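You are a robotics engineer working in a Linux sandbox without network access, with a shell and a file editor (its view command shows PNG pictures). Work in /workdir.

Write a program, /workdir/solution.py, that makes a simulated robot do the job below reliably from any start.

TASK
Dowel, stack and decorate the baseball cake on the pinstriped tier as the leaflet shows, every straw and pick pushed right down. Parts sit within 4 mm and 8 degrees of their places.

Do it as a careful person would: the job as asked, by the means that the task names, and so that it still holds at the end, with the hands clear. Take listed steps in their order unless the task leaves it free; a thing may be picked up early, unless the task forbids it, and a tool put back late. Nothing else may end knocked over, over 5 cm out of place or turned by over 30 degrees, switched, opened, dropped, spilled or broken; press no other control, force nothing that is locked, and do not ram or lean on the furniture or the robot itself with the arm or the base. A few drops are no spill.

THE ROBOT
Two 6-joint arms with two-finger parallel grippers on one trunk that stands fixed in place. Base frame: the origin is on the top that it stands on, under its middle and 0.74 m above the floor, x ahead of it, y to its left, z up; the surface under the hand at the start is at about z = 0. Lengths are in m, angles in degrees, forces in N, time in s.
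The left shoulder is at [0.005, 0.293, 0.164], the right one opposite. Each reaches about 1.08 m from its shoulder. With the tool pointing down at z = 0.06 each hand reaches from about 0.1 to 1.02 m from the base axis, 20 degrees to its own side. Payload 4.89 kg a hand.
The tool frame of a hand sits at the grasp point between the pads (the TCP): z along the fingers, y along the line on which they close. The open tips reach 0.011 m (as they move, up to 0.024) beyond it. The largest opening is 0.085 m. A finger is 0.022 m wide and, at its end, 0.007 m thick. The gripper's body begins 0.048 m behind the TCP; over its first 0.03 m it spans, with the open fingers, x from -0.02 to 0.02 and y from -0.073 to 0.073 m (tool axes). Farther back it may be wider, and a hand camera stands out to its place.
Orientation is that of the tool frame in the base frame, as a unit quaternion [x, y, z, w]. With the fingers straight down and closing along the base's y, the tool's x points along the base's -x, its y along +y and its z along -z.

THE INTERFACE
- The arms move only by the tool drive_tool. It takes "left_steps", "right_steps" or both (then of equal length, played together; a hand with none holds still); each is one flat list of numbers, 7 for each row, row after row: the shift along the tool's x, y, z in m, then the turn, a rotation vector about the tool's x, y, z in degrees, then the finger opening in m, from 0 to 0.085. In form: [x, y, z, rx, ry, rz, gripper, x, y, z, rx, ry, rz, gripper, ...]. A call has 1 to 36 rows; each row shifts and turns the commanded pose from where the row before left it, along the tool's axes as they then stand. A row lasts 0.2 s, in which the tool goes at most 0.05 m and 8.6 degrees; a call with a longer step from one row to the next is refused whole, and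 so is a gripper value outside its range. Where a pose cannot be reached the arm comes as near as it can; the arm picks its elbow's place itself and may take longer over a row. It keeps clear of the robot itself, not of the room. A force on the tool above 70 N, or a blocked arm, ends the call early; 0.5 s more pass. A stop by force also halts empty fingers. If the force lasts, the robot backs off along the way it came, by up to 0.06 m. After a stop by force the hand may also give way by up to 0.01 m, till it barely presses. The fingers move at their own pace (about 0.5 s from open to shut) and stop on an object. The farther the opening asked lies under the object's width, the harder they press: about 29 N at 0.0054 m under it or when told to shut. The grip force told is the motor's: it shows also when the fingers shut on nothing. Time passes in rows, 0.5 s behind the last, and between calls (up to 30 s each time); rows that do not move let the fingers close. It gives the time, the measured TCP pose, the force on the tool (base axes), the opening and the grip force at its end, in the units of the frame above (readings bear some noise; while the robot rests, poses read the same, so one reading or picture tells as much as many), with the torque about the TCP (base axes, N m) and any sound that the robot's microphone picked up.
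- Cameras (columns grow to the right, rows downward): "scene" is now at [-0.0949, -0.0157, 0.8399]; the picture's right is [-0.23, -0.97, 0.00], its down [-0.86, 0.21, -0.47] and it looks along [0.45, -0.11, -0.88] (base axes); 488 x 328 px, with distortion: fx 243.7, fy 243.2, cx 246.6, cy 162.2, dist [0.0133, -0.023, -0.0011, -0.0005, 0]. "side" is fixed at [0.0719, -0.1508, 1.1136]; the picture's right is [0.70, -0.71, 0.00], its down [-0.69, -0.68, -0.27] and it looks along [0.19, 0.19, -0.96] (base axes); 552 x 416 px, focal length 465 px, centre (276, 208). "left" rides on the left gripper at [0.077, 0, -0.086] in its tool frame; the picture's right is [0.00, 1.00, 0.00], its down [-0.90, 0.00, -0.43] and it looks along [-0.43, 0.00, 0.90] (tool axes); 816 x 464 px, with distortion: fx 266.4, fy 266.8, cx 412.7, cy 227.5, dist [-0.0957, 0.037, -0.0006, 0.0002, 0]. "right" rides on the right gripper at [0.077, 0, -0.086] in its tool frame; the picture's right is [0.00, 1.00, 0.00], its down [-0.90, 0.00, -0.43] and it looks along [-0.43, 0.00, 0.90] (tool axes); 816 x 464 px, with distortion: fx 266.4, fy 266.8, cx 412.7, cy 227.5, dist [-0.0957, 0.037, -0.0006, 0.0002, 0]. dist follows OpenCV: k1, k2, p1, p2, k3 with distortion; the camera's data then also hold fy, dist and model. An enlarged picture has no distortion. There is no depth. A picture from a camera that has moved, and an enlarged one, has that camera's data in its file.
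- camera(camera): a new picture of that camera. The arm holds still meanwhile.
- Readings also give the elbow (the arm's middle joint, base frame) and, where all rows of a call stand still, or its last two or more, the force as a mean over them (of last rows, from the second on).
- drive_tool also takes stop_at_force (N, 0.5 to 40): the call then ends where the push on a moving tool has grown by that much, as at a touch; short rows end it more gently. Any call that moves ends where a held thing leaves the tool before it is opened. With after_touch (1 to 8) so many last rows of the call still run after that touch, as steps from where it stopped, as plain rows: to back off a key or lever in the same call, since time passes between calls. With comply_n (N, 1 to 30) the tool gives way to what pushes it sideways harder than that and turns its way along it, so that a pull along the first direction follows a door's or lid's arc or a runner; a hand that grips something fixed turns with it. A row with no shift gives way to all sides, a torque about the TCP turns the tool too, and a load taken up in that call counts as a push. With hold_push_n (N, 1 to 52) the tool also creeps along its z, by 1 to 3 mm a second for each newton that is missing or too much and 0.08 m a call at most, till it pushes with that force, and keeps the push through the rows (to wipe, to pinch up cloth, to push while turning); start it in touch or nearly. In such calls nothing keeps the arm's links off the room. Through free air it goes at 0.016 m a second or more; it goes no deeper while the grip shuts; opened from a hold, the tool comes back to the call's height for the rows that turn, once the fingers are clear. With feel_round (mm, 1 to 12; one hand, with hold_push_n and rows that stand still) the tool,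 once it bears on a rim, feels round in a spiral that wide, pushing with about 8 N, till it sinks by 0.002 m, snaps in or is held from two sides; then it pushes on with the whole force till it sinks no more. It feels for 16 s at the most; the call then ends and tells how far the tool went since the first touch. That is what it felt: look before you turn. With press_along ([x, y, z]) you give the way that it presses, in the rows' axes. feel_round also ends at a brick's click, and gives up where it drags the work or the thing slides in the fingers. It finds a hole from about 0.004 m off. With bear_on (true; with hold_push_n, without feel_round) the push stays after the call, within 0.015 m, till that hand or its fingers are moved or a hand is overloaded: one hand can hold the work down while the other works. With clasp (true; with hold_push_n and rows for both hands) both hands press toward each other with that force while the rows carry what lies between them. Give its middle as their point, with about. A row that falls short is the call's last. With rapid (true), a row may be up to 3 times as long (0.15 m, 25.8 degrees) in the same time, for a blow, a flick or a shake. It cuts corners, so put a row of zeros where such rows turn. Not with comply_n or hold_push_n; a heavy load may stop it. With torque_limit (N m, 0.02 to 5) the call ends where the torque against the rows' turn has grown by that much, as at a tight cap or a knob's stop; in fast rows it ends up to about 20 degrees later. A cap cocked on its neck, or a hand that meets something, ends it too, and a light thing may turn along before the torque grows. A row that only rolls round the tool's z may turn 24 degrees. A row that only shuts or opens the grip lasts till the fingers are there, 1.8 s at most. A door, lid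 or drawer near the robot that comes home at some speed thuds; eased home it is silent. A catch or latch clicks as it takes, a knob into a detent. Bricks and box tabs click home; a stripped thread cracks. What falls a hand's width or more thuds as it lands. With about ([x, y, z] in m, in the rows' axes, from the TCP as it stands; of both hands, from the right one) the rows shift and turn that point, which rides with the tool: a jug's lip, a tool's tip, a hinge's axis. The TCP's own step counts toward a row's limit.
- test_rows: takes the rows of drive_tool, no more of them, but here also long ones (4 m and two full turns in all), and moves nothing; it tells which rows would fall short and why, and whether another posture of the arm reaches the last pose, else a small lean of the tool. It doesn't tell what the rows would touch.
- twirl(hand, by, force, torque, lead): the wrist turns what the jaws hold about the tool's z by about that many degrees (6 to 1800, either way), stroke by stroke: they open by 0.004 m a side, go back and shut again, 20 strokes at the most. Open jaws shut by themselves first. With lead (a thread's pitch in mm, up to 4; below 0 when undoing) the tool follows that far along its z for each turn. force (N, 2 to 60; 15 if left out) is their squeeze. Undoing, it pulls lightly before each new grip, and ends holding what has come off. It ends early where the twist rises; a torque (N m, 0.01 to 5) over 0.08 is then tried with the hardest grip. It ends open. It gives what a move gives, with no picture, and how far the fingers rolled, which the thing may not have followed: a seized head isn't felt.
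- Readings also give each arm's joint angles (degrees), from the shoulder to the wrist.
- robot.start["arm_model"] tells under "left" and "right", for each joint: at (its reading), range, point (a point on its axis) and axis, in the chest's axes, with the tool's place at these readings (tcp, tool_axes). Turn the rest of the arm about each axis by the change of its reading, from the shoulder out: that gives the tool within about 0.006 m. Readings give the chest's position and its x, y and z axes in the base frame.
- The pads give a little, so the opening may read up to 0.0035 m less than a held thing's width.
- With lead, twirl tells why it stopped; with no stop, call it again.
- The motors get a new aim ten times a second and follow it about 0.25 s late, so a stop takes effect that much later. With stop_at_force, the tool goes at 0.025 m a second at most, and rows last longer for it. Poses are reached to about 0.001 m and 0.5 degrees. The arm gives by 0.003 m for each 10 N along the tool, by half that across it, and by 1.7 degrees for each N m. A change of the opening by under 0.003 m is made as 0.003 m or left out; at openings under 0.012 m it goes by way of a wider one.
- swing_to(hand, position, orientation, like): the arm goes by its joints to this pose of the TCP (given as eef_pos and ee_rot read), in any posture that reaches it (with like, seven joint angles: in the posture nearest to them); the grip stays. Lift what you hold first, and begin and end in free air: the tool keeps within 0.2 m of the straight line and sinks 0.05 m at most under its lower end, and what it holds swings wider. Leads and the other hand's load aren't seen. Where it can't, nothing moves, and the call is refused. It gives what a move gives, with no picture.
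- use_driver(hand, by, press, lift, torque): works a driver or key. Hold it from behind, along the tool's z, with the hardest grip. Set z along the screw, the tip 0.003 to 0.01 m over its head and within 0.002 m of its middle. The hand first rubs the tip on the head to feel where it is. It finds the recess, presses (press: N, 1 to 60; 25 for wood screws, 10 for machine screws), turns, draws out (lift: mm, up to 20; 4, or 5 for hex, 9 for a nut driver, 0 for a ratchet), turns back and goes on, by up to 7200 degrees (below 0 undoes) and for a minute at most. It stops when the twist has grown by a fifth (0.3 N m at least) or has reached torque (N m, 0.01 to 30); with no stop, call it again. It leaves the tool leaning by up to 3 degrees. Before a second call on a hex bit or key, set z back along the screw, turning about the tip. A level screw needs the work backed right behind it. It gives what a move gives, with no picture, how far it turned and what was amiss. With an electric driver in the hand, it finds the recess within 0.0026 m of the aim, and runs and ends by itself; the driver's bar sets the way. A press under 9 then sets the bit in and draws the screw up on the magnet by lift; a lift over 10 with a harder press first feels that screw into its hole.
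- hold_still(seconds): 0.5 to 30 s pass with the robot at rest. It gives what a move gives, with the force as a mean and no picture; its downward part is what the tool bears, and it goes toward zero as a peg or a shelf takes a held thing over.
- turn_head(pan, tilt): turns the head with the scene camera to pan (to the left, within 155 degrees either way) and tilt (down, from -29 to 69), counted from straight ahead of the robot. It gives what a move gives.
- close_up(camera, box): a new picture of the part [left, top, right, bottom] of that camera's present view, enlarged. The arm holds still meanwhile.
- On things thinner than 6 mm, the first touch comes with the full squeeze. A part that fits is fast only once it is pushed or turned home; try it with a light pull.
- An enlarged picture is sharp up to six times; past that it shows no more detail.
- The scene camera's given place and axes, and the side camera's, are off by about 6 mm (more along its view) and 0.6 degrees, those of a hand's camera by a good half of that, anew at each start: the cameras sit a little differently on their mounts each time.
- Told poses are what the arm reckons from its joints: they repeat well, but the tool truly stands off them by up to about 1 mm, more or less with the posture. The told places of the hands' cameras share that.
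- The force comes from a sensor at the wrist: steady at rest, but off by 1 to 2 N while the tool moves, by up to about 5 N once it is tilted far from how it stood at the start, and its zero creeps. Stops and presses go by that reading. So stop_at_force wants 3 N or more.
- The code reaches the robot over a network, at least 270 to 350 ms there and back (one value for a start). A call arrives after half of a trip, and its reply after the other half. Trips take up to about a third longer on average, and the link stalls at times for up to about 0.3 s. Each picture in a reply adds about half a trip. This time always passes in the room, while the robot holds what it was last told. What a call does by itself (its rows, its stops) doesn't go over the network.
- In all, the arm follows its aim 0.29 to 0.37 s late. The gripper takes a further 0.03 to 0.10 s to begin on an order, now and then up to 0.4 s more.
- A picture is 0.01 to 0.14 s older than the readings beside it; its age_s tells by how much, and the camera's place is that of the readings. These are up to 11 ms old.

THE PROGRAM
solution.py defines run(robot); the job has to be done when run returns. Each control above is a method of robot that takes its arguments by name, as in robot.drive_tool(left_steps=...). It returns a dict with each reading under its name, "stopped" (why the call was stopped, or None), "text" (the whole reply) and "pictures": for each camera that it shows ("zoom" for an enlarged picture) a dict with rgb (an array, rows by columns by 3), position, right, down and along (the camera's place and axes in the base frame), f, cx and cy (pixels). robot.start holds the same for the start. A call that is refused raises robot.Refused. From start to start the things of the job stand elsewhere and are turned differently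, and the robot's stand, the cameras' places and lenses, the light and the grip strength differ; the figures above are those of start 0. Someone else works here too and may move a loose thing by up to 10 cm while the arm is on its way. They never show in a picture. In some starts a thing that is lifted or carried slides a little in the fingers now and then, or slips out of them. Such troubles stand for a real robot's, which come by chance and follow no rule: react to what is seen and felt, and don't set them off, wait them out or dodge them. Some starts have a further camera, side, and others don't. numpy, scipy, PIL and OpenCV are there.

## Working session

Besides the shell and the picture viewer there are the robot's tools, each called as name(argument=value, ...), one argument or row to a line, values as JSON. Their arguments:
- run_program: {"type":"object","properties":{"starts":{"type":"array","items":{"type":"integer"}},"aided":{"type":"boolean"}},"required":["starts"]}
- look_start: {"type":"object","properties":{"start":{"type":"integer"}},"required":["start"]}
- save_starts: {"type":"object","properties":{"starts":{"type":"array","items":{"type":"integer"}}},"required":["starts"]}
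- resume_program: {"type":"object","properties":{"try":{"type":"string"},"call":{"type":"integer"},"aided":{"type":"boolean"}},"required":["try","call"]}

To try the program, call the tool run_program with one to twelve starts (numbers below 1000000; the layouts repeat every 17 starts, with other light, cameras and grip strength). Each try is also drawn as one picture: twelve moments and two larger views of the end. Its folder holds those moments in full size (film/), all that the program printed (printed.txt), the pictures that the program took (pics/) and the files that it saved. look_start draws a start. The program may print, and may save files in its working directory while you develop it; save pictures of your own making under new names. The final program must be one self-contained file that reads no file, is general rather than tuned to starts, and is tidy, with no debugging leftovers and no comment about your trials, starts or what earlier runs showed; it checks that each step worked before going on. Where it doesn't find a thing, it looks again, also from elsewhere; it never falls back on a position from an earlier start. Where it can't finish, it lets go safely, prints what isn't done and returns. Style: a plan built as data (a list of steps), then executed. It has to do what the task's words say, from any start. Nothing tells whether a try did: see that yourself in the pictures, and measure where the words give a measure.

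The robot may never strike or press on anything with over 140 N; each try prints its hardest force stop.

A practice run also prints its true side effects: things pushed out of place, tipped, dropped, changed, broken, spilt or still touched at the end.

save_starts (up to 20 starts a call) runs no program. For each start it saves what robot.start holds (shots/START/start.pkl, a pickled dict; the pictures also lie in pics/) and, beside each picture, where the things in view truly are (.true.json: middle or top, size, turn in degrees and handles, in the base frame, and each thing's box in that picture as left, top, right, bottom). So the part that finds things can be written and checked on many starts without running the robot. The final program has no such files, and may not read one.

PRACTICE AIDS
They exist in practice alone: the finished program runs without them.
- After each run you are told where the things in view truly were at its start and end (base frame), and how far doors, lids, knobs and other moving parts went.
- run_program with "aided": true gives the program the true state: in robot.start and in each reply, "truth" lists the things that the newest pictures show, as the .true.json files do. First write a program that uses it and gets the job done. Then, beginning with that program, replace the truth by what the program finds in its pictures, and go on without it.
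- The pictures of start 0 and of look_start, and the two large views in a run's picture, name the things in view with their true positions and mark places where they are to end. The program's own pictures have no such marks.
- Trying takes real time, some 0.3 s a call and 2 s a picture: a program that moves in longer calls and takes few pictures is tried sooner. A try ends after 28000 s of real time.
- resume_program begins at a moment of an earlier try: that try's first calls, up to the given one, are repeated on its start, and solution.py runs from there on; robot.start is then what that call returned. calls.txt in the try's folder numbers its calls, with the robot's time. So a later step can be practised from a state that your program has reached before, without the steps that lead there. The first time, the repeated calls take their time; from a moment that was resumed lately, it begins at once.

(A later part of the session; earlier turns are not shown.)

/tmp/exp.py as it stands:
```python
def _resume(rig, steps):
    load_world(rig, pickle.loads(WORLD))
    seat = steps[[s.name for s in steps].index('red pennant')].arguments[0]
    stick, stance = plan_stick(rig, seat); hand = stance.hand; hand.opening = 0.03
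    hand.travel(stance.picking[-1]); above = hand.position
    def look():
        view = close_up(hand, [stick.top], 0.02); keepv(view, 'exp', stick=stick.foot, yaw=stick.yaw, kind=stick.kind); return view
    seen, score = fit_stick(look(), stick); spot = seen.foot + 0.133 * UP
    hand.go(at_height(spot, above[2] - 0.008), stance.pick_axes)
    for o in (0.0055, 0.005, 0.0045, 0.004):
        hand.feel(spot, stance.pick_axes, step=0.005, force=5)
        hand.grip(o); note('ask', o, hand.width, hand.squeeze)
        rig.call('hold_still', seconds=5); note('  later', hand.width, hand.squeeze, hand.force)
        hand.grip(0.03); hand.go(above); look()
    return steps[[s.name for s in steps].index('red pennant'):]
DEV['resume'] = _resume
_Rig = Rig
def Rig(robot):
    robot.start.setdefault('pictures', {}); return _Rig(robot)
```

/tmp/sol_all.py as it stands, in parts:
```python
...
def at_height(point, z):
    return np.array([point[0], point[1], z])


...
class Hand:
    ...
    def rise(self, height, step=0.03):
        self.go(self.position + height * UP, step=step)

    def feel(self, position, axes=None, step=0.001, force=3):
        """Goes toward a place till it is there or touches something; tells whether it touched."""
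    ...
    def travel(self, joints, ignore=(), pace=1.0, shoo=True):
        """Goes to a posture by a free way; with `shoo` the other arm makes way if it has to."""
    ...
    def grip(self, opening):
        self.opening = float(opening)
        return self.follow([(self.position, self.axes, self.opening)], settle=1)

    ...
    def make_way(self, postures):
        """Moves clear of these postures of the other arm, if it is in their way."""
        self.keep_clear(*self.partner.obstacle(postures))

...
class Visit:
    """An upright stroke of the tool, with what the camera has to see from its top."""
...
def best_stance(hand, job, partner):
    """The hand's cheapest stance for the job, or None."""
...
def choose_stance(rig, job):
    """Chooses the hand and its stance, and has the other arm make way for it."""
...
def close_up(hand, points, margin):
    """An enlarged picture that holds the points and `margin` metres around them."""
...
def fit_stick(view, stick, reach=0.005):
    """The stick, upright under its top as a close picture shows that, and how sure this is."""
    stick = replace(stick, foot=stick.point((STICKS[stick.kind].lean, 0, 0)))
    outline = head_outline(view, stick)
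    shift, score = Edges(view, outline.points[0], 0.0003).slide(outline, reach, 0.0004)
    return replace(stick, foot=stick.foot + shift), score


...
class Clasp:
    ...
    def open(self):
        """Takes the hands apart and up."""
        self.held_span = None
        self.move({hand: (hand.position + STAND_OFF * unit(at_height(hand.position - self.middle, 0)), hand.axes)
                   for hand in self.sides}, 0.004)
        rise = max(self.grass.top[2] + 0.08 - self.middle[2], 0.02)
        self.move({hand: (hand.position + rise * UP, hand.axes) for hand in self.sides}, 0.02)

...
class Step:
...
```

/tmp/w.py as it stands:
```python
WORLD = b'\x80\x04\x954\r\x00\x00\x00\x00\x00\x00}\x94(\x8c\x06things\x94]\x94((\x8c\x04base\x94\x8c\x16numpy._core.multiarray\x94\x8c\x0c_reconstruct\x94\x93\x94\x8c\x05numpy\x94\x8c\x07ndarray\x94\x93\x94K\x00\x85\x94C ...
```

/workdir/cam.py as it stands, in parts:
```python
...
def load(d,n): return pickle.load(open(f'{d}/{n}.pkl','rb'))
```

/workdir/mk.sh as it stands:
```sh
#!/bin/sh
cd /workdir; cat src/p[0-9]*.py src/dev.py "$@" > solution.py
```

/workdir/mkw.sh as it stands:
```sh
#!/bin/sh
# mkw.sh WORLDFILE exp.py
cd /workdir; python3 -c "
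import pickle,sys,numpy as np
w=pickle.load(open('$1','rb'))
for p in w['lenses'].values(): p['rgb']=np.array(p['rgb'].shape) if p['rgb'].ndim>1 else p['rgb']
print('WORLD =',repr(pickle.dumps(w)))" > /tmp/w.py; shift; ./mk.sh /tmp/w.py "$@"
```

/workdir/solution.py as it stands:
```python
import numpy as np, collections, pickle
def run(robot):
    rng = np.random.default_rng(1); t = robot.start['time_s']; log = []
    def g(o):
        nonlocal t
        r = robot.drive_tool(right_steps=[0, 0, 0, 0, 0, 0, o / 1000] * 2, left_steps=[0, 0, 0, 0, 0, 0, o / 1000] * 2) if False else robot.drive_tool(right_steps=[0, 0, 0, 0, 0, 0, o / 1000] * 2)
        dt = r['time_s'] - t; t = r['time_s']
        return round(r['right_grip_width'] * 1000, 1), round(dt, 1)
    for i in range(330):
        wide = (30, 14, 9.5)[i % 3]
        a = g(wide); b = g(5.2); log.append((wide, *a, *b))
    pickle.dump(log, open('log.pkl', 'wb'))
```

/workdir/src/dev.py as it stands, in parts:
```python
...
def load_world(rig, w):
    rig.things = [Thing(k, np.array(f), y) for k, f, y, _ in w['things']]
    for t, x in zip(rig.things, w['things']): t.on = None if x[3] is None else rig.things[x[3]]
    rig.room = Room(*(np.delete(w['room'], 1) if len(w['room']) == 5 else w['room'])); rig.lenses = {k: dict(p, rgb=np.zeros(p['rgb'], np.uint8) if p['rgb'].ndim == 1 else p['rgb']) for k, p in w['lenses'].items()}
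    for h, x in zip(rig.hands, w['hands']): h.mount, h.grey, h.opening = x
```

run_program(
  starts=[42,50,52],
)

```text
start 42: the program ran to its end; ended at 1043 s after 660 calls; force stops 0; side effects: none; picture: runs/049_start42/film.png
truly, at the start (base frame, m): pinstriped tier middle [0.369, -0.425, 0.054], turned -89.0 degrees; grass tier middle [0.428, -0.161, 0.031], turned -80.0 degrees; baseball tier middle [0.439, -0.676, 0.039], turned 46.0 degrees; long dowel straw middle [0.264, -0.253, 0.067], turned 94.0 degrees; long dowel straw middle [0.304, -0.158, 0.067], turned 94.0 degrees; long dowel straw middle [0.307, -0.204, 0.067], turned 94.0 degrees; long dowel straw middle [0.31, -0.25, 0.067], turned 94.0 degrees; short dowel straw middle [0.255, -0.116, 0.049], turned 94.0 degrees; short dowel straw middle [0.258, -0.161, 0.049], turned 94.0 degrees; short dowel straw middle [0.261, -0.207, 0.049], turned 94.0 degrees; centre rod middle [0.3, -0.112, 0.099], turned 94.0 degrees; bat candle middle [0.172, -0.625, 0.063], turned 98.0 degrees; bat candle middle [0.178, -0.671, 0.063], turned 98.0 degrees; bat candle middle [0.184, -0.717, 0.063], turned 98.0 degrees; bat candle middle [0.19, -0.762, 0.063], turned 98.0 degrees; bat candle middle [0.223, -0.665, 0.063], turned 98.0 degrees
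truly, at the end (base frame, m): pinstriped tier middle [0.369, -0.425, 0.054], turned -89.0 degrees; grass tier middle [0.428, -0.161, 0.031], turned -80.0 degrees; baseball tier middle [0.439, -0.676, 0.039], turned 46.0 degrees; long dowel straw middle [0.264, -0.253, 0.067], turned 94.0 degrees; long dowel straw middle [0.304, -0.158, 0.067], turned 94.0 degrees; long dowel straw middle [0.307, -0.204, 0.067], turned 94.0 degrees; long dowel straw middle [0.31, -0.25, 0.067], turned 94.0 degrees; short dowel straw middle [0.255, -0.116, 0.049], turned 94.0 degrees; short dowel straw middle [0.258, -0.161, 0.049], turned 94.0 degrees; short dowel straw middle [0.261, -0.207, 0.049], turned 94.0 degrees; centre rod middle [0.3, -0.112, 0.099], turned 94.0 degrees; bat candle middle [0.172, -0.625, 0.063], turned 98.0 degrees; bat candle middle [0.178, -0.671, 0.063], turned 98.0 degrees; bat candle middle [0.184, -0.717, 0.063], turned 98.0 degrees; bat candle middle [0.19, -0.762, 0.063], turned 98.0 degrees; bat candle middle [0.223, -0.665, 0.063], turned 98.0 degrees

start 50: the program ran to its end; ended at 1037 s after 660 calls; force stops 0; side effects: none; picture: runs/049_start50/film.png
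truly, at the start (base frame, m): pinstriped tier middle [0.34, -0.032, 0.054], turned -90.0 degrees; grass tier middle [0.435, 0.193, 0.031], turned -85.0 degrees; baseball tier middle [0.588, -0.235, 0.039], turned -64.0 degrees; long dowel straw middle [0.182, 0.147, 0.067], turned 86.0 degrees; long dowel straw middle [0.234, 0.235, 0.067], turned 86.0 degrees; long dowel straw middle [0.231, 0.189, 0.067], turned 86.0 degrees; long dowel straw middle [0.228, 0.143, 0.067], turned 86.0 degrees; short dowel straw middle [0.192, 0.284, 0.049], turned 86.0 degrees; short dowel straw middle [0.189, 0.238, 0.049], turned 86.0 degrees; short dowel straw middle [0.185, 0.192, 0.049], turned 86.0 degrees; centre rod middle [0.238, 0.281, 0.099], turned 86.0 degrees; bat candle middle [0.214, -0.277, 0.063], turned 116.0 degrees; bat candle middle [0.235, -0.318, 0.063], turned 116.0 degrees; bat candle middle [0.255, -0.359, 0.063], turned 116.0 degrees; bat candle middle [0.276, -0.4, 0.063], turned 116.0 degrees; bat candle middle [0.276, -0.297, 0.063], turned 116.0 degrees
truly, at the end (base frame, m): pinstriped tier middle [0.34, -0.032, 0.054], turned -90.0 degrees; grass tier middle [0.435, 0.193, 0.031], turned -85.0 degrees; baseball tier middle [0.588, -0.235, 0.039], turned -64.0 degrees; long dowel straw middle [0.182, 0.147, 0.067], turned 86.0 degrees; long dowel straw middle [0.234, 0.235, 0.067], turned 86.0 degrees; long dowel straw middle [0.231, 0.189, 0.067], turned 86.0 degrees; long dowel straw middle [0.228, 0.143, 0.067], turned 86.0 degrees; short dowel straw middle [0.192, 0.284, 0.049], turned 86.0 degrees; short dowel straw middle [0.189, 0.238, 0.049], turned 86.0 degrees; short dowel straw middle [0.185, 0.192, 0.049], turned 86.0 degrees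; centre rod middle [0.238, 0.281, 0.099], turned 86.0 degrees; bat candle middle [0.214, -0.277, 0.063], turned 116.0 degrees; bat candle middle [0.235, -0.318, 0.063], turned 116.0 degrees; bat candle middle [0.255, -0.359, 0.063], turned 116.0 degrees; bat candle middle [0.276, -0.4, 0.063], turned 116.0 degrees; bat candle middle [0.276, -0.297, 0.063], turned 116.0 degrees

start 52: the program ran to its end; ended at 1051 s after 660 calls; force stops 0; side effects: none; picture: runs/049_start52/film.png
truly, at the start (base frame, m): pinstriped tier middle [0.329, -0.012, 0.054], turned -91.0 degrees; grass tier middle [0.416, 0.222, 0.031], turned -84.0 degrees; baseball tier middle [0.577, -0.231, 0.039], turned -160.0 degrees; long dowel straw middle [0.234, 0.173, 0.067], turned 93.0 degrees; long dowel straw middle [0.276, 0.267, 0.067], turned 93.0 degrees; long dowel straw middle [0.278, 0.221, 0.067], turned 93.0 degrees; long dowel straw middle [0.28, 0.175, 0.067], turned 93.0 degrees; short dowel straw middle [0.228, 0.311, 0.049], turned 93.0 degrees; short dowel straw middle [0.23, 0.265, 0.049], turned 93.0 degrees; short dowel straw middle [0.232, 0.219, 0.049], turned 93.0 degrees; centre rod middle [0.274, 0.313, 0.099], turned 93.0 degrees; bat candle middle [0.266, -0.213, 0.063], turned 61.0 degrees; bat candle middle [0.244, -0.253, 0.063], turned 61.0 degrees; bat candle middle [0.221, -0.294, 0.063], turned 61.0 degrees; bat candle middle [0.199, -0.334, 0.063], turned 61.0 degrees; bat candle middle [0.284, -0.275, 0.063], turned 61.0 degrees
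truly, at the end (base frame, m): pinstriped tier middle [0.329, -0.012, 0.054], turned -91.0 degrees; grass tier middle [0.416, 0.222, 0.031], turned -84.0 degrees; baseball tier middle [0.577, -0.231, 0.039], turned -160.0 degrees; long dowel straw middle [0.234, 0.173, 0.067], turned 93.0 degrees; long dowel straw middle [0.276, 0.267, 0.067], turned 93.0 degrees; long dowel straw middle [0.278, 0.221, 0.067], turned 93.0 degrees; long dowel straw middle [0.28, 0.175, 0.067], turned 93.0 degrees; short dowel straw middle [0.228, 0.311, 0.049], turned 93.0 degrees; short dowel straw middle [0.23, 0.265, 0.049], turned 93.0 degrees; short dowel straw middle [0.232, 0.219, 0.049], turned 93.0 degrees; centre rod middle [0.274, 0.313, 0.099], turned 93.0 degrees; bat candle middle [0.266, -0.213, 0.063], turned 61.0 degrees; bat candle middle [0.244, -0.253, 0.063], turned 61.0 degrees; bat candle middle [0.221, -0.294, 0.063], turned 61.0 degrees; bat candle middle [0.199, -0.334, 0.063], turned 61.0 degrees; bat candle middle [0.284, -0.275, 0.063], turned 61.0 degrees
```

```bash
cd /workdir && python3 -c "
import pickle,collections,glob
for f in sorted(glob.glob('runs/049_*/log.pkl')):
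    L=pickle.load(open(f,'rb')); print(f)
    for w in (30,14,9.5):
        R=[l for l in L if l[0]==w]
        print(w,'open',sorted(collections.Counter(l[1] for l in R).items()),'\n   land',sorted(collections.Counter(l[3] for l in R).items()),'\n   dt',sorted(collections.Counter(l[4] for l in R).items()))
    print([l for l in L if l[4]>=2.0]); print(L[:9])
"
```

```text
runs/049_start42/log.pkl
30 open [(29.7, 26), (29.9, 40), (30.4, 44)] 
   land [(3.9, 3), (4.4, 25), (4.8, 27), (5.3, 25), (5.5, 19), (6.0, 11)] 
   dt [(1.5, 40), (1.6, 67), (1.7, 1), (1.8, 1), (2.0, 1)]
14 open [(13.6, 25), (14.0, 45), (14.5, 40)] 
   land [(3.9, 4), (4.4, 26), (4.8, 19), (5.3, 19), (5.5, 21), (6.0, 21)] 
   dt [(1.4, 10), (1.5, 32), (1.6, 65), (1.8, 1), (1.9, 1), (2.0, 1)]
9.5 open [(8.5, 7), (8.7, 12), (9.2, 30), (9.7, 30), (9.9, 31)] 
   land [(3.9, 2), (4.4, 30), (4.8, 22), (5.3, 22), (5.5, 20), (6.0, 14)] 
   dt [(1.3, 7), (1.4, 4), (1.5, 9), (1.6, 22), (1.7, 11), (1.8, 41), (1.9, 1), (2.0, 10), (2.1, 4), (2.2, 1)]
[(9.5, 8.7, 1.5, 5.3, 2.1), (30, 30.4, 1.6, 4.8, 2.0), (9.5, 8.5, 1.5, 5.3, 2.1), (9.5, 8.5, 1.4, 5.3, 2.0), (9.5, 8.5, 1.6, 5.3, 2.1), (9.5, 8.5, 1.8, 6.0, 2.0), (9.5, 8.7, 1.6, 5.5, 2.0), (14, 14.5, 1.5, 4.4, 2.0), (9.5, 9.2, 1.6, 6.0, 2.0), (9.5, 8.7, 1.4, 5.5, 2.0), (9.5, 9.2, 1.4, 5.3, 2.0), (9.5, 9.9, 1.3, 6.0, 2.2), (9.5, 9.2, 1.6, 6.0, 2.0), (9.5, 8.5, 1.6, 5.3, 2.0), (9.5, 8.7, 1.5, 5.5, 2.1), (9.5, 8.7, 1.4, 6.0, 2.0), (9.5, 9.7, 1.5, 4.4, 2.0)]
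[(30, 29.9, 1.7, 6.0, 1.5), (14, 14.0, 1.6, 5.5, 1.6), (9.5, 9.7, 1.3, 5.3, 1.8), (30, 30.4, 1.6, 4.8, 1.5), (14, 13.6, 1.6, 5.5, 1.6), (9.5, 8.7, 1.3, 5.5, 1.4), (30, 30.4, 1.6, 4.8, 1.5), (14, 14.0, 1.6, 6.0, 1.4), (9.5, 9.7, 1.3, 5.5, 1.8)]
runs/049_start50/log.pkl
30 open [(29.6, 32), (30.0, 36), (30.4, 42)] 
   land [(4.0, 3), (4.4, 18), (4.8, 24), (5.2, 26), (5.6, 21), (6.0, 18)] 
   dt [(1.5, 45), (1.6, 57), (1.7, 4), (1.8, 2), (1.9, 2)]
14 open [(13.6, 30), (14.0, 45), (14.4, 35)] 
   land [(4.0, 4), (4.4, 18), (4.8, 23), (5.2, 23), (5.6, 18), (6.0, 24)] 
   dt [(1.3, 2), (1.4, 2), (1.5, 42), (1.6, 62), (1.8, 1), (2.0, 1)]
9.5 open [(8.4, 9), (8.8, 12), (9.2, 19), (9.6, 27), (10.0, 43)] 
   land [(4.0, 4), (4.4, 24), (4.8, 26), (5.2, 16), (5.6, 26), (6.0, 14)] 
   dt [(1.3, 3), (1.4, 3), (1.5, 10), (1.6, 16), (1.7, 31), (1.8, 27), (1.9, 11), (2.0, 8), (2.1, 1)]
[(9.5, 8.8, 1.6, 6.0, 2.0), (9.5, 8.8, 1.5, 4.8, 2.0), (9.5, 8.4, 1.5, 5.6, 2.0), (14, 14.4, 1.5, 4.8, 2.0), (9.5, 9.6, 1.3, 5.2, 2.1), (9.5, 9.6, 1.3, 5.6, 2.0), (9.5, 8.4, 1.6, 5.2, 2.0), (9.5, 8.4, 1.4, 5.2, 2.0), (9.5, 9.2, 1.4, 5.2, 2.0), (9.5, 8.8, 1.6, 5.6, 2.0)]
[(30, 30.0, 1.6, 6.0, 1.6), (14, 14.0, 1.6, 5.6, 1.5), (9.5, 9.6, 1.4, 5.2, 1.7), (30, 30.4, 1.5, 4.4, 1.6), (14, 13.6, 1.6, 5.2, 1.5), (9.5, 8.4, 1.4, 4.8, 1.9), (30, 29.6, 1.6, 5.6, 1.5), (14, 14.4, 1.6, 4.8, 1.6), (9.5, 10.0, 1.6, 4.4, 1.5)]
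runs/049_start52/log.pkl
30 open [(29.5, 23), (29.9, 33), (30.2, 54)] 
   land [(4.0, 4), (4.3, 17), (4.7, 33), (5.0, 23), (5.8, 18), (6.1, 15)] 
   dt [(1.5, 18), (1.6, 89), (1.8, 1), (1.9, 2)]
14 open [(13.7, 28), (14.0, 48), (14.4, 34)] 
   land [(4.0, 7), (4.3, 20), (4.7, 18), (5.0, 18), (5.8, 21), (6.1, 26)] 
   dt [(1.3, 2), (1.5, 23), (1.6, 83), (1.8, 2)]
9.5 open [(8.3, 5), (8.6, 14), (9.4, 24), (9.7, 21), (10.1, 44), (10.4, 2)] 
   land [(4.0, 4), (4.3, 32), (4.7, 12), (5.0, 23), (5.8, 24), (6.1, 15)] 
   dt [(1.3, 1), (1.4, 7), (1.5, 5), (1.6, 17), (1.7, 13), (1.8, 49), (2.0, 13), (2.1, 3), (2.2, 2)]
[(9.5, 8.6, 1.6, 5.8, 2.0), (9.5, 9.4, 1.6, 5.8, 2.0), (9.5, 10.1, 1.4, 5.0, 2.2), (9.5, 9.7, 1.4, 5.8, 2.1), (9.5, 9.4, 1.5, 4.0, 2.1), (9.5, 8.3, 1.6, 5.0, 2.0), (9.5, 9.7, 1.4, 5.8, 2.2), (9.5, 9.4, 1.5, 6.1, 2.1), (9.5, 9.4, 1.4, 5.8, 2.0), (9.5, 10.1, 1.3, 4.3, 2.0), (9.5, 8.6, 1.4, 6.1, 2.0), (9.5, 9.4, 1.6, 6.1, 2.0), (9.5, 9.4, 1.4, 4.0, 2.0), (9.5, 9.4, 1.4, 6.1, 2.0), (9.5, 8.6, 1.3, 5.0, 2.0), (9.5, 8.6, 1.8, 5.8, 2.0), (9.5, 9.7, 1.4, 5.0, 2.0), (9.5, 8.6, 1.6, 5.8, 2.0)]
[(30, 29.9, 1.7, 5.8, 1.5), (14, 13.7, 1.6, 5.8, 1.6), (9.5, 9.4, 1.4, 5.0, 1.8), (30, 29.9, 1.6, 4.0, 1.5), (14, 14.0, 1.6, 4.3, 1.6), (9.5, 8.6, 1.6, 5.8, 2.0), (30, 29.5, 1.5, 5.0, 1.6), (14, 14.4, 1.6, 4.3, 1.6), (9.5, 9.4, 1.6, 4.3, 1.7)]
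```

```bash
cd /workdir && for s in 42 50 52; do awk 'NR>1 && $2-p>1.75 && $2-p<2.3 && $4=="drive_tool" && $1>43 {printf "%s:%.1f ", $1, $2-p} {p=$2}' runs/043_start$s/calls.txt; echo; done
cat > /tmp/e.py <<'F'
def _grips(rig):
    variant = int(abs(rig.robot.start['left_eef_pos'][0]) * 1e4) % 2
    for kind, series in (('candle', [8]), ('red pennant', [0, 4.8, 4.8] if variant else [5.2, 4.8, 4.8]), ('candle', [8]), ('yellow pennant', [5.2, 4.8, 4.8] if variant else [0, 4.8, 4.8])):
        stick = rig.all(kind)[0]; k = STICKS[kind]
        pick = Visit(stick.foot + k.grip * UP, 0.05, STICK_OPENING, [stick.top - 0.003 * UP], [stick])
        job = Job(pick, pick, stick.yaw + 180 + FLAG_PLAY, [0], yaw_costs=abs(FLAG_PLAY) / 2)
        if kind == 'candle': job = Job(pick, pick)
        hands = rig.hands
        stance = best_stance(rig.right, job, True)
        if stance is None:
            rig.left.make_way(np.array([rig.right.joints])); stance = best_stance(rig.right, job, False)
        if stance is None: print('no stance', kind); continue
        hand = stance.hand; hand.opening = STICK_OPENING
        hand.travel(stance.picking[-1])
        if series[0] == 0: hand.grip(0.0052); hand.grip(0.03)
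        seen, score = fit_stick(close_up(hand, [stick.top, stick.top - 0.03 * UP], 0.035), stick)
        spot, above = seen.foot + k.grip * UP, hand.position[2]
        hand.go(at_height(spot, above - 0.008), stance.pick_axes); hand.feel(spot, stance.pick_axes, step=0.005, force=5)
        out = []
        for o in series:
            if o == 0: out.append('air'); continue
            hand.grip(o / 1000); out.append('%.1f>%.1f/%.0f' % (o, hand.width * 1000, hand.squeeze)); hand.grip(0.025)
        print(kind[:3], *out, end=' | ')
        hand.go(at_height(hand.position, above))
PLAN[3:] = [Step('x', _grips, attempts=1)]
F
./mk.sh /tmp/e.py
```

```text
91:2.0 99:2.2 102:2.2 120:1.8 155:1.8 161:2.2 
82:2.0 87:1.9 90:2.0 102:2.2 105:2.1 164:2.1 
81:2.2 101:2.2 104:2.2 152:2.0 162:2.0 163:2.2 
```

run_program(
  starts=[36,43,44,47,49,50,51,52],
)

```text
start 36: the program ran to its end; ended at 171 s after 67 calls; force stops 0; side effects: none; picture: runs/050_start36/film.png
truly, at the start (base frame, m): pinstriped tier middle [0.353, -0.121, 0.054], turned -93.0 degrees; grass tier middle [0.44, 0.161, 0.031], turned -83.0 degrees; baseball tier middle [0.45, -0.379, 0.039], turned 57.0 degrees; long dowel straw middle [0.27, 0.053, 0.067], turned 94.0 degrees; long dowel straw middle [0.31, 0.148, 0.067], turned 94.0 degrees; long dowel straw middle [0.313, 0.102, 0.067], turned 94.0 degrees; long dowel straw middle [0.316, 0.056, 0.067], turned 94.0 degrees; short dowel straw middle [0.261, 0.191, 0.049], turned 94.0 degrees; short dowel straw middle [0.264, 0.145, 0.049], turned 94.0 degrees; short dowel straw middle [0.267, 0.099, 0.049], turned 94.0 degrees; centre rod middle [0.306, 0.194, 0.099], turned 94.0 degrees; bat candle middle [0.209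, -0.34, 0.063], turned 106.0 degrees; bat candle middle [0.222, -0.384, 0.063], turned 106.0 degrees; bat candle middle [0.235, -0.429, 0.063], turned 106.0 degrees; bat candle middle [0.247, -0.473, 0.063], turned 106.0 degrees; bat candle middle [0.266, -0.372, 0.063], turned 106.0 degrees
truly, at the end (base frame, m): pinstriped tier middle [0.353, -0.121, 0.054], turned -93.0 degrees; grass tier middle [0.44, 0.161, 0.031], turned -83.0 degrees; baseball tier middle [0.45, -0.379, 0.039], turned 57.0 degrees; long dowel straw middle [0.27, 0.053, 0.067], turned 94.0 degrees; long dowel straw middle [0.31, 0.148, 0.067], turned 94.0 degrees; long dowel straw middle [0.313, 0.102, 0.067], turned 94.0 degrees; long dowel straw middle [0.316, 0.056, 0.067], turned 94.0 degrees; short dowel straw middle [0.261, 0.191, 0.049], turned 94.0 degrees; short dowel straw middle [0.264, 0.145, 0.049], turned 94.0 degrees; short dowel straw middle [0.267, 0.099, 0.049], turned 94.0 degrees; centre rod middle [0.306, 0.194, 0.099], turned 94.0 degrees; bat candle middle [0.209, -0.337, 0.063], turned 106.0 degrees; bat candle middle [0.222, -0.382, 0.063], turned 106.0 degrees; bat candle middle [0.234, -0.426, 0.063], turned 106.0 degrees; bat candle middle [0.245, -0.47, 0.063], turned 106.0 degrees; bat candle middle [0.266, -0.369, 0.063], turned 106.0 degrees
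can 8.0>12.7/18 | red 5.2>6.0/0 4.8>5.7/3 4.8>5.7/4 | can 8.0>12.7/18 | yel air 4.8>4.7/20 4.8>5.2/3 | done

start 43: the program ran to its end; ended at 175 s after 66 calls; force stops 0; side effects: none; picture: runs/050_start43/film.png
truly, at the start (base frame, m): pinstriped tier middle [0.389, -0.124, 0.054], turned -90.0 degrees; grass tier middle [0.433, 0.146, 0.031], turned -93.0 degrees; baseball tier middle [0.566, -0.334, 0.039], turned -18.0 degrees; long dowel straw middle [0.197, 0.059, 0.067], turned 107.0 degrees; long dowel straw middle [0.214, 0.16, 0.067], turned 107.0 degrees; long dowel straw middle [0.227, 0.116, 0.067], turned 107.0 degrees; long dowel straw middle [0.241, 0.072, 0.067], turned 107.0 degrees; short dowel straw middle [0.157, 0.191, 0.049], turned 107.0 degrees; centre rod middle [0.201, 0.204, 0.099], turned 107.0 degrees; bat candle middle [0.289, -0.353, 0.063], turned 84.0 degrees; bat candle middle [0.284, -0.399, 0.063], turned 84.0 degrees; bat candle middle [0.279, -0.445, 0.063], turned 84.0 degrees; bat candle middle [0.274, -0.49, 0.063], turned 84.0 degrees; bat candle middle [0.33, -0.404, 0.063], turned 84.0 degrees; pennant middle [0.338, -0.33, 0.072], turned 84.0 degrees; pennant middle [0.317, -0.523, 0.072], turned -96.0 degrees
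truly, at the end (base frame, m): pinstriped tier middle [0.389, -0.124, 0.054], turned -90.0 degrees; grass tier middle [0.433, 0.146, 0.031], turned -93.0 degrees; baseball tier middle [0.566, -0.334, 0.039], turned -18.0 degrees; long dowel straw middle [0.197, 0.059, 0.067], turned 107.0 degrees; long dowel straw middle [0.214, 0.16, 0.067], turned 107.0 degrees; long dowel straw middle [0.227, 0.116, 0.067], turned 107.0 degrees; long dowel straw middle [0.241, 0.072, 0.067], turned 107.0 degrees; short dowel straw middle [0.157, 0.191, 0.049], turned 107.0 degrees; short dowel straw middle [0.17, 0.147, 0.049], turned 107.0 degrees; short dowel straw middle [0.183, 0.103, 0.049], turned 107.0 degrees; centre rod middle [0.201, 0.204, 0.099], turned 107.0 degrees; bat candle middle [0.289, -0.353, 0.063], turned 84.0 degrees; bat candle middle [0.284, -0.399, 0.063], turned 84.0 degrees; bat candle middle [0.279, -0.445, 0.063], turned 84.0 degrees; bat candle middle [0.274, -0.49, 0.063], turned 84.0 degrees; bat candle middle [0.33, -0.404, 0.063], turned 84.0 degrees
can 8.0>12.8/17 | red 5.2>5.9/1 4.8>5.6/5 4.8>5.6/5 | can 8.0>12.8/17 | yel air 4.8>5.9/2 4.8>5.6/5 | done

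start 44: the program ran to its end; ended at 178 s after 68 calls; force stops 0; side effects: none; picture: runs/050_start44/film.png
truly, at the start (base frame, m): pinstriped tier middle [0.333, -0.119, 0.054], turned 95.0 degrees; grass tier middle [0.362, 0.116, 0.031], turned -82.0 degrees; baseball tier middle [0.465, -0.385, 0.039], turned -29.0 degrees; long dowel straw middle [0.175, 0.063, 0.067], turned 104.0 degrees; long dowel straw middle [0.198, 0.163, 0.067], turned 104.0 degrees; long dowel straw middle [0.209, 0.118, 0.067], turned 104.0 degrees; long dowel straw middle [0.22, 0.073, 0.067], turned 104.0 degrees; short dowel straw middle [0.142, 0.197, 0.049], turned 104.0 degrees; short dowel straw middle [0.153, 0.152, 0.049], turned 104.0 degrees; short dowel straw middle [0.164, 0.107, 0.049], turned 104.0 degrees; centre rod middle [0.187, 0.208, 0.099], turned 104.0 degrees; bat candle middle [0.261, -0.388, 0.063], turned 68.0 degrees; bat candle middle [0.244, -0.431, 0.063], turned 68.0 degrees; bat candle middle [0.226, -0.474, 0.063], turned 68.0 degrees; bat candle middle [0.209, -0.516, 0.063], turned 68.0 degrees; bat candle middle [0.286, -0.449, 0.063], turned 68.0 degrees
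truly, at the end (base frame, m): pinstriped tier middle [0.333, -0.119, 0.054], turned 95.0 degrees; grass tier middle [0.362, 0.116, 0.031], turned -82.0 degrees; baseball tier middle [0.465, -0.385, 0.039], turned -29.0 degrees; long dowel straw middle [0.175, 0.063, 0.067], turned 104.0 degrees; long dowel straw middle [0.198, 0.163, 0.067], turned 104.0 degrees; long dowel straw middle [0.209, 0.118, 0.067], turned 104.0 degrees; long dowel straw middle [0.22, 0.073, 0.067], turned 104.0 degrees; short dowel straw middle [0.142, 0.197, 0.049], turned 104.0 degrees; short dowel straw middle [0.153, 0.152, 0.049], turned 104.0 degrees; short dowel straw middle [0.164, 0.107, 0.049], turned 104.0 degrees; centre rod middle [0.187, 0.208, 0.099], turned 104.0 degrees; bat candle middle [0.261, -0.389, 0.063], turned 68.0 degrees; bat candle middle [0.244, -0.431, 0.063], turned 68.0 degrees; bat candle middle [0.226, -0.474, 0.063], turned 68.0 degrees; bat candle middle [0.209, -0.514, 0.063], turned 68.0 degrees; bat candle middle [0.286, -0.449, 0.063], turned 68.0 degrees
can 8.0>12.7/20 | red 5.2>6.0/2 4.8>5.6/6 4.8>5.6/6 | can 8.0>12.7/19 | yel air 4.8>5.6/4 4.8>5.6/6 | done

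start 47: the program ran to its end; ended at 173 s after 66 calls; force stops 0; side effects: none; picture: runs/050_start47/film.png
truly, at the start (base frame, m): pinstriped tier middle [0.266, -0.078, 0.054], turned -86.0 degrees; grass tier middle [0.386, 0.207, 0.031], turned -89.0 degrees; baseball tier middle [0.575, -0.311, 0.039], turned 59.0 degrees; long dowel straw middle [0.133, 0.124, 0.067], turned 69.0 degrees; long dowel straw middle [0.209, 0.193, 0.067], turned 69.0 degrees; long dowel straw middle [0.193, 0.15, 0.067], turned 69.0 degrees; long dowel straw middle [0.176, 0.108, 0.067], turned 69.0 degrees; short dowel straw middle [0.183, 0.253, 0.049], turned 69.0 degrees; short dowel straw middle [0.166, 0.21, 0.049], turned 69.0 degrees; short dowel straw middle [0.15, 0.167, 0.049], turned 69.0 degrees; centre rod middle [0.226, 0.236, 0.099], turned 69.0 degrees; bat candle middle [0.244, -0.295, 0.063], turned 104.0 degrees; bat candle middle [0.255, -0.339, 0.063], turned 104.0 degrees; bat candle middle [0.266, -0.384, 0.063], turned 104.0 degrees; bat candle middle [0.277, -0.429, 0.063], turned 104.0 degrees; bat candle middle [0.299, -0.328, 0.063], turned 104.0 degrees
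truly, at the end (base frame, m): pinstriped tier middle [0.266, -0.078, 0.054], turned -86.0 degrees; grass tier middle [0.386, 0.207, 0.031], turned -89.0 degrees; baseball tier middle [0.575, -0.311, 0.039], turned 59.0 degrees; long dowel straw middle [0.133, 0.124, 0.067], turned 69.0 degrees; long dowel straw middle [0.209, 0.193, 0.067], turned 69.0 degrees; long dowel straw middle [0.193, 0.15, 0.067], turned 69.0 degrees; long dowel straw middle [0.176, 0.108, 0.067], turned 69.0 degrees; short dowel straw middle [0.183, 0.253, 0.049], turned 69.0 degrees; short dowel straw middle [0.166, 0.21, 0.049], turned 69.0 degrees; short dowel straw middle [0.15, 0.167, 0.049], turned 69.0 degrees; centre rod middle [0.226, 0.236, 0.099], turned 69.0 degrees; bat candle middle [0.244, -0.295, 0.063], turned 104.0 degrees; bat candle middle [0.254, -0.34, 0.063], turned 104.0 degrees; bat candle middle [0.265, -0.385, 0.063], turned 104.0 degrees; bat candle middle [0.276, -0.429, 0.063], turned 103.0 degrees; bat candle middle [0.299, -0.329, 0.063], turned 104.0 degrees
can 8.0>12.8/21 | red 5.2>6.0/1 4.8>5.6/3 4.8>5.6/3 | can 8.0>12.8/21 | yel air 4.8>6.0/2 4.8>5.6/3 | done

start 49: the program ran to its end; ended at 182 s after 67 calls; force stops 0; side effects: none; picture: runs/050_start49/film.png
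truly, at the start (base frame, m): pinstriped tier middle [0.384, -0.128, 0.054], turned -94.0 degrees; grass tier middle [0.404, 0.168, 0.031], turned -86.0 degrees; baseball tier middle [0.518, -0.33, 0.039], turned 94.0 degrees; long dowel straw middle [0.16, 0.064, 0.067], turned 85.0 degrees; long dowel straw middle [0.214, 0.152, 0.067], turned 85.0 degrees; long dowel straw middle [0.21, 0.106, 0.067], turned 85.0 degrees; long dowel straw middle [0.206, 0.061, 0.067], turned 85.0 degrees; short dowel straw middle [0.172, 0.202, 0.049], turned 85.0 degrees; short dowel straw middle [0.168, 0.156, 0.049], turned 85.0 degrees; short dowel straw middle [0.164, 0.11, 0.049], turned 85.0 degrees; centre rod middle [0.217, 0.198, 0.099], turned 85.0 degrees; bat candle middle [0.264, -0.359, 0.063], turned 62.0 degrees; bat candle middle [0.242, -0.4, 0.063], turned 62.0 degrees; bat candle middle [0.22, -0.44, 0.063], turned 62.0 degrees; bat candle middle [0.198, -0.481, 0.063], turned 62.0 degrees; bat candle middle [0.282, -0.422, 0.063], turned 62.0 degrees
truly, at the end (base frame, m): pinstriped tier middle [0.384, -0.128, 0.054], turned -94.0 degrees; grass tier middle [0.404, 0.168, 0.031], turned -86.0 degrees; baseball tier middle [0.518, -0.33, 0.039], turned 94.0 degrees; long dowel straw middle [0.16, 0.064, 0.067], turned 85.0 degrees; long dowel straw middle [0.214, 0.152, 0.067], turned 85.0 degrees; long dowel straw middle [0.21, 0.106, 0.067], turned 85.0 degrees; long dowel straw middle [0.206, 0.061, 0.067], turned 85.0 degrees; short dowel straw middle [0.172, 0.202, 0.049], turned 85.0 degrees; short dowel straw middle [0.168, 0.156, 0.049], turned 85.0 degrees; short dowel straw middle [0.164, 0.11, 0.049], turned 85.0 degrees; centre rod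 middle [0.217, 0.198, 0.099], turned 85.0 degrees; bat candle middle [0.263, -0.359, 0.063], turned 62.0 degrees; bat candle middle [0.242, -0.4, 0.063], turned 62.0 degrees; bat candle middle [0.22, -0.441, 0.063], turned 62.0 degrees; bat candle middle [0.199, -0.481, 0.063], turned 62.0 degrees; bat candle middle [0.282, -0.422, 0.063], turned 62.0 degrees
can 8.0>12.9/18 | red 5.2>6.1/0 4.8>5.4/4 4.8>5.4/3 | can 8.0>12.9/18 | yel air 4.8>4.4/20 4.8>4.8/2 | done

start 50: the program ran to its end; ended at 201 s after 70 calls; force stops 0; side effects: none; picture: runs/050_start50/film.png
truly, at the start (base frame, m): pinstriped tier middle [0.34, -0.032, 0.054], turned -90.0 degrees; grass tier middle [0.435, 0.193, 0.031], turned -85.0 degrees; baseball tier middle [0.588, -0.235, 0.039], turned -64.0 degrees; long dowel straw middle [0.182, 0.147, 0.067], turned 86.0 degrees; long dowel straw middle [0.234, 0.235, 0.067], turned 86.0 degrees; long dowel straw middle [0.231, 0.189, 0.067], turned 86.0 degrees; long dowel straw middle [0.228, 0.143, 0.067], turned 86.0 degrees; short dowel straw middle [0.192, 0.284, 0.049], turned 86.0 degrees; short dowel straw middle [0.189, 0.238, 0.049], turned 86.0 degrees; short dowel straw middle [0.185, 0.192, 0.049], turned 86.0 degrees; centre rod middle [0.238, 0.281, 0.099], turned 86.0 degrees; bat candle middle [0.214, -0.277, 0.063], turned 116.0 degrees; bat candle middle [0.235, -0.318, 0.063], turned 116.0 degrees; bat candle middle [0.255, -0.359, 0.063], turned 116.0 degrees; bat candle middle [0.276, -0.4, 0.063], turned 116.0 degrees; bat candle middle [0.276, -0.297, 0.063], turned 116.0 degrees
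truly, at the end (base frame, m): pinstriped tier middle [0.34, -0.032, 0.054], turned -90.0 degrees; grass tier middle [0.435, 0.193, 0.031], turned -85.0 degrees; baseball tier middle [0.588, -0.235, 0.039], turned -64.0 degrees; long dowel straw middle [0.182, 0.147, 0.067], turned 86.0 degrees; long dowel straw middle [0.234, 0.235, 0.067], turned 86.0 degrees; long dowel straw middle [0.231, 0.189, 0.067], turned 86.0 degrees; long dowel straw middle [0.228, 0.143, 0.067], turned 86.0 degrees; short dowel straw middle [0.192, 0.284, 0.049], turned 86.0 degrees; short dowel straw middle [0.189, 0.238, 0.049], turned 86.0 degrees; short dowel straw middle [0.185, 0.192, 0.049], turned 86.0 degrees; centre rod middle [0.238, 0.281, 0.099], turned 86.0 degrees; bat candle middle [0.214, -0.277, 0.063], turned 116.0 degrees; bat candle middle [0.235, -0.318, 0.063], turned 116.0 degrees; bat candle middle [0.255, -0.359, 0.063], turned 116.0 degrees; bat candle middle [0.276, -0.4, 0.063], turned 117.0 degrees; bat candle middle [0.276, -0.297, 0.063], turned 116.0 degrees
can 8.0>12.8/21 | red 5.2>6.0/2 4.8>5.6/5 4.8>5.6/6 | can 8.0>12.8/21 | yel air 4.8>4.0/31 4.8>4.0/4 | done

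start 51: the program ran to its end; ended at 128 s after 52 calls; force stops 0; side effects: none; picture: runs/050_start51/film.png
truly, at the start (base frame, m): pinstriped tier middle [0.359, -0.081, 0.054], turned -88.0 degrees; grass tier middle [0.398, 0.171, 0.031], turned -90.0 degrees; baseball tier middle [0.427, -0.385, 0.039], turned -58.0 degrees; long dowel straw middle [0.157, 0.104, 0.067], turned 93.0 degrees; long dowel straw middle [0.197, 0.199, 0.067], turned 93.0 degrees; long dowel straw middle [0.2, 0.153, 0.067], turned 93.0 degrees; long dowel straw middle [0.203, 0.107, 0.067], turned 93.0 degrees; short dowel straw middle [0.148, 0.242, 0.049], turned 93.0 degrees; short dowel straw middle [0.151, 0.196, 0.049], turned 93.0 degrees; short dowel straw middle [0.154, 0.15, 0.049], turned 93.0 degrees; centre rod middle [0.194, 0.245, 0.099], turned 93.0 degrees; bat candle middle [0.159, -0.284, 0.063], turned 118.0 degrees; bat candle middle [0.181, -0.325, 0.063], turned 118.0 degrees; bat candle middle [0.202, -0.365, 0.063], turned 118.0 degrees; bat candle middle [0.224, -0.406, 0.063], turned 118.0 degrees; bat candle middle [0.221, -0.303, 0.063], turned 118.0 degrees
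truly, at the end (base frame, m): pinstriped tier middle [0.359, -0.081, 0.054], turned -88.0 degrees; grass tier middle [0.398, 0.171, 0.031], turned -90.0 degrees; baseball tier middle [0.427, -0.385, 0.039], turned -58.0 degrees; long dowel straw middle [0.157, 0.104, 0.067], turned 93.0 degrees; long dowel straw middle [0.197, 0.199, 0.067], turned 93.0 degrees; long dowel straw middle [0.2, 0.153, 0.067], turned 93.0 degrees; long dowel straw middle [0.203, 0.107, 0.067], turned 93.0 degrees; short dowel straw middle [0.148, 0.242, 0.049], turned 93.0 degrees; short dowel straw middle [0.151, 0.196, 0.049], turned 93.0 degrees; short dowel straw middle [0.154, 0.15, 0.049], turned 93.0 degrees; centre rod middle [0.194, 0.245, 0.099], turned 93.0 degrees; bat candle middle [0.159, -0.284, 0.063], turned 118.0 degrees; bat candle middle [0.181, -0.325, 0.063], turned 118.0 degrees; bat candle middle [0.202, -0.365, 0.063], turned 118.0 degrees; bat candle middle [0.224, -0.406, 0.063], turned 118.0 degrees; bat candle middle [0.221, -0.303, 0.063], turned 118.0 degrees
no stance candle
red 5.2>5.9/0 4.8>5.5/4 4.8>5.5/4 | no stance candle
yel air 4.8>5.5/4 4.8>5.5/4 | done

start 52: the program ran to its end; ended at 170 s after 66 calls; force stops 0; side effects: none; picture: runs/050_start52/film.png
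truly, at the start (base frame, m): pinstriped tier middle [0.329, -0.012, 0.054], turned -91.0 degrees; grass tier middle [0.416, 0.222, 0.031], turned -84.0 degrees; baseball tier middle [0.577, -0.231, 0.039], turned -160.0 degrees; long dowel straw middle [0.234, 0.173, 0.067], turned 93.0 degrees; long dowel straw middle [0.276, 0.267, 0.067], turned 93.0 degrees; long dowel straw middle [0.278, 0.221, 0.067], turned 93.0 degrees; long dowel straw middle [0.28, 0.175, 0.067], turned 93.0 degrees; short dowel straw middle [0.228, 0.311, 0.049], turned 93.0 degrees; short dowel straw middle [0.23, 0.265, 0.049], turned 93.0 degrees; short dowel straw middle [0.232, 0.219, 0.049], turned 93.0 degrees; centre rod middle [0.274, 0.313, 0.099], turned 93.0 degrees; bat candle middle [0.266, -0.213, 0.063], turned 61.0 degrees; bat candle middle [0.244, -0.253, 0.063], turned 61.0 degrees; bat candle middle [0.221, -0.294, 0.063], turned 61.0 degrees; bat candle middle [0.199, -0.334, 0.063], turned 61.0 degrees; bat candle middle [0.284, -0.275, 0.063], turned 61.0 degrees
truly, at the end (base frame, m): pinstriped tier middle [0.329, -0.012, 0.054], turned -91.0 degrees; grass tier middle [0.416, 0.222, 0.031], turned -84.0 degrees; baseball tier middle [0.577, -0.231, 0.039], turned -160.0 degrees; long dowel straw middle [0.234, 0.173, 0.067], turned 93.0 degrees; long dowel straw middle [0.276, 0.267, 0.067], turned 93.0 degrees; long dowel straw middle [0.278, 0.221, 0.067], turned 93.0 degrees; long dowel straw middle [0.28, 0.175, 0.067], turned 93.0 degrees; short dowel straw middle [0.228, 0.311, 0.049], turned 93.0 degrees; short dowel straw middle [0.23, 0.265, 0.049], turned 93.0 degrees; short dowel straw middle [0.232, 0.219, 0.049], turned 93.0 degrees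; centre rod middle [0.274, 0.313, 0.099], turned 93.0 degrees; bat candle middle [0.266, -0.213, 0.063], turned 61.0 degrees; bat candle middle [0.244, -0.253, 0.063], turned 61.0 degrees; bat candle middle [0.221, -0.294, 0.063], turned 61.0 degrees; bat candle middle [0.198, -0.333, 0.063], turned 61.0 degrees; bat candle middle [0.284, -0.275, 0.063], turned 61.0 degrees
can 8.0>13.0/23 | red air 4.8>5.8/5 4.8>5.8/6 | can 8.0>13.0/23 | yel 5.2>6.1/3 4.8>5.8/7 4.8>5.8/7 | done
```

```bash
cd /workdir && python3 - <<'E'
import glob,collections,re
D=collections.defaultdict(list)
for f in sorted(glob.glob('runs/041_*/log.txt')):
    k=None
    for l in open(f):
        m=re.match(r'\s*\d+ pre (.*?) [-\d]',l)
        if m:k=m.group(1)
        m=re.match(r'\s*\d+ grip \w+ ([\d.]+) ([\d.]+)',l)
        if m: D[k].append('%.1f/%.0f'%(float(m.group(1))*1e3,float(m.group(2))))
for k,v in D.items(): print(k,collections.Counter(v).most_common(14))
E
cat > /tmp/e.py <<'F'
def _grips(rig):
    rig.right.rise(0.06)
    for kind, series in (('star', [9, 8.5, 8, 7.5, 7.5, 7, 7, 6.5, 6.5, 6, 6, 7.5, 8]),):
        stick = rig.all(kind)[0]; k = STICKS[kind]
        pick = Visit(stick.foot + k.grip * UP, 0.05, STICK_OPENING, [stick.top - 0.003 * UP], [stick])
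        job = Job(pick, pick, stick.yaw + np.array([0, 180]), [0])
        stance = choose_stance(rig, job)
        hand = stance.hand; hand.opening = STICK_OPENING
        hand.travel(stance.picking[-1])
        seen, score = fit_stick(close_up(hand, [stick.top, stick.top - 0.03 * UP], 0.035), stick)
        spot, above = seen.foot + k.grip * UP, hand.position[2]
        hand.go(at_height(spot, above - 0.008), stance.pick_axes); hand.feel(spot, stance.pick_axes, step=0.005, force=5)
        out = []
        for o in series:
            hand.grip(o / 1000); out.append('%.1f>%.1f/%.0f' % (o, hand.width * 1000, hand.squeeze)); hand.grip(0.02)
        z = rig.robot.close_up(camera=hand.name, box=[330, 220, 500, 400])['pictures']['zoom']['rgb']; cv2.imwrite('star.png', z[:, :, ::-1])
        print(kind[:3], *out, end=' | ')
        hand.go(at_height(hand.position, above))
def _resume(rig, steps):
    load_world(rig, pickle.loads(WORLD)); return [Step('x', _grips, attempts=1)]
DEV['resume'] = _resume
_Rig = Rig
def Rig(robot):
    robot.start.setdefault('pictures', {}); return _Rig(robot)
F
./mkw.sh runs/041_start42/w_candle_5.world /tmp/e.py
```

```text
long straw [('12.0/17', 7), ('12.1/19', 7), ('12.1/17', 4), ('11.9/20', 4), ('12.0/20', 3), ('12.1/18', 3), ('12.0/19', 2), ('11.6/17', 2), ('12.0/10', 2), ('11.6/18', 2), ('12.0/18', 1), ('11.5/17', 1), ('12.0/8', 1), ('11.6/19', 1)]
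rod [('12.0/21', 2), ('12.0/16', 2), ('12.1/18', 2), ('12.1/19', 1), ('11.9/18', 1), ('12.0/22', 1), ('12.1/16', 1), ('11.9/25', 1), ('12.0/17', 1)]
short straw [('12.1/18', 4), ('12.0/18', 3), ('12.0/16', 3), ('11.9/20', 3), ('12.0/17', 2), ('12.1/19', 2), ('12.0/21', 2), ('11.5/16', 1), ('12.1/17', 1), ('12.0/8', 1), ('12.0/10', 1), ('11.9/19', 1), ('12.0/22', 1), ('11.6/23', 1)]
candle [('12.8/21', 9), ('12.8/17', 6), ('12.7/18', 5), ('12.9/20', 5), ('12.9/18', 4), ('13.0/23', 4), ('12.4/20', 2), ('12.8/18', 2), ('12.7/20', 2), ('12.9/19', 2), ('12.8/16', 2), ('12.7/17', 1), ('12.3/20', 1), ('12.7/21', 1)]
red pennant [('5.7/4', 1), ('3.9/30', 1), ('5.6/5', 1), ('3.6/30', 1), ('4.8/18', 1), ('4.8/20', 1), ('3.2/30', 1), ('3.9/22', 1), ('3.2/33', 1), ('3.2/4', 1), ('4.3/25', 1)]
yellow pennant [('5.6/6', 2), ('5.6/3', 2), ('5.7/4', 1), ('5.5/6', 1), ('5.6/5', 1), ('5.6/7', 1), ('5.2/18', 1), ('5.4/4', 1), ('5.5/4', 1), ('5.8/6', 1), ('5.6/4', 1)]
star [('7.6/10', 2), ('6.8/18', 1), ('6.4/10', 1), ('7.2/10', 1), ('6.8/17', 1), ('5.6/24', 1), ('6.2/19', 1), ('4.7/28', 1), ('5.9/20', 1)]
```

resume_program(
  try="041_start42",
  call=338,
)

```text
start 42: the program ran to its end; ended at 882 s after 2 calls; force stops 0; side effects: none; picture: runs/051_start42/film.png
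truly, at the start (base frame, m): pinstriped tier middle [0.369, -0.425, 0.054], turned -89.0 degrees; grass tier middle [0.428, -0.161, 0.031], turned -80.0 degrees; baseball tier middle [0.439, -0.676, 0.039], turned 46.0 degrees; long dowel straw middle [0.264, -0.253, 0.067], turned 94.0 degrees; long dowel straw middle [0.304, -0.158, 0.067], turned 94.0 degrees; long dowel straw middle [0.307, -0.204, 0.067], turned 94.0 degrees; long dowel straw middle [0.31, -0.25, 0.067], turned 94.0 degrees; short dowel straw middle [0.255, -0.116, 0.049], turned 94.0 degrees; short dowel straw middle [0.258, -0.161, 0.049], turned 94.0 degrees; short dowel straw middle [0.261, -0.207, 0.049], turned 94.0 degrees; centre rod middle [0.3, -0.112, 0.099], turned 94.0 degrees; bat candle middle [0.172, -0.625, 0.063], turned 98.0 degrees; bat candle middle [0.178, -0.671, 0.063], turned 98.0 degrees; bat candle middle [0.184, -0.717, 0.063], turned 98.0 degrees; bat candle middle [0.19, -0.762, 0.063], turned 98.0 degrees; bat candle middle [0.223, -0.665, 0.063], turned 98.0 degrees
truly, at the end (base frame, m): pinstriped tier middle [0.368, -0.425, 0.054], turned -89.0 degrees; grass tier middle [0.368, -0.423, 0.138], turned -89.0 degrees; baseball tier middle [0.369, -0.425, 0.208], turned -90.0 degrees; bat candle middle [0.283, -0.428, 0.128], turned -112.0 degrees; bat candle middle [0.297, -0.472, 0.128], turned -72.0 degrees; bat candle middle [0.332, -0.503, 0.128], turned -63.0 degrees; bat candle middle [0.329, -0.348, 0.128], turned -152.0 degrees; bat candle middle [0.295, -0.38, 0.128], turned -71.0 degrees; pennant middle [0.213, -0.591, 0.072], turned 98.0 degrees; pennant middle [0.239, -0.784, 0.072], turned -82.0 degrees; star topper middle [0.229, -0.71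, 0.061], turned -82.0 degrees
x: no arm can get there
not done: x
```

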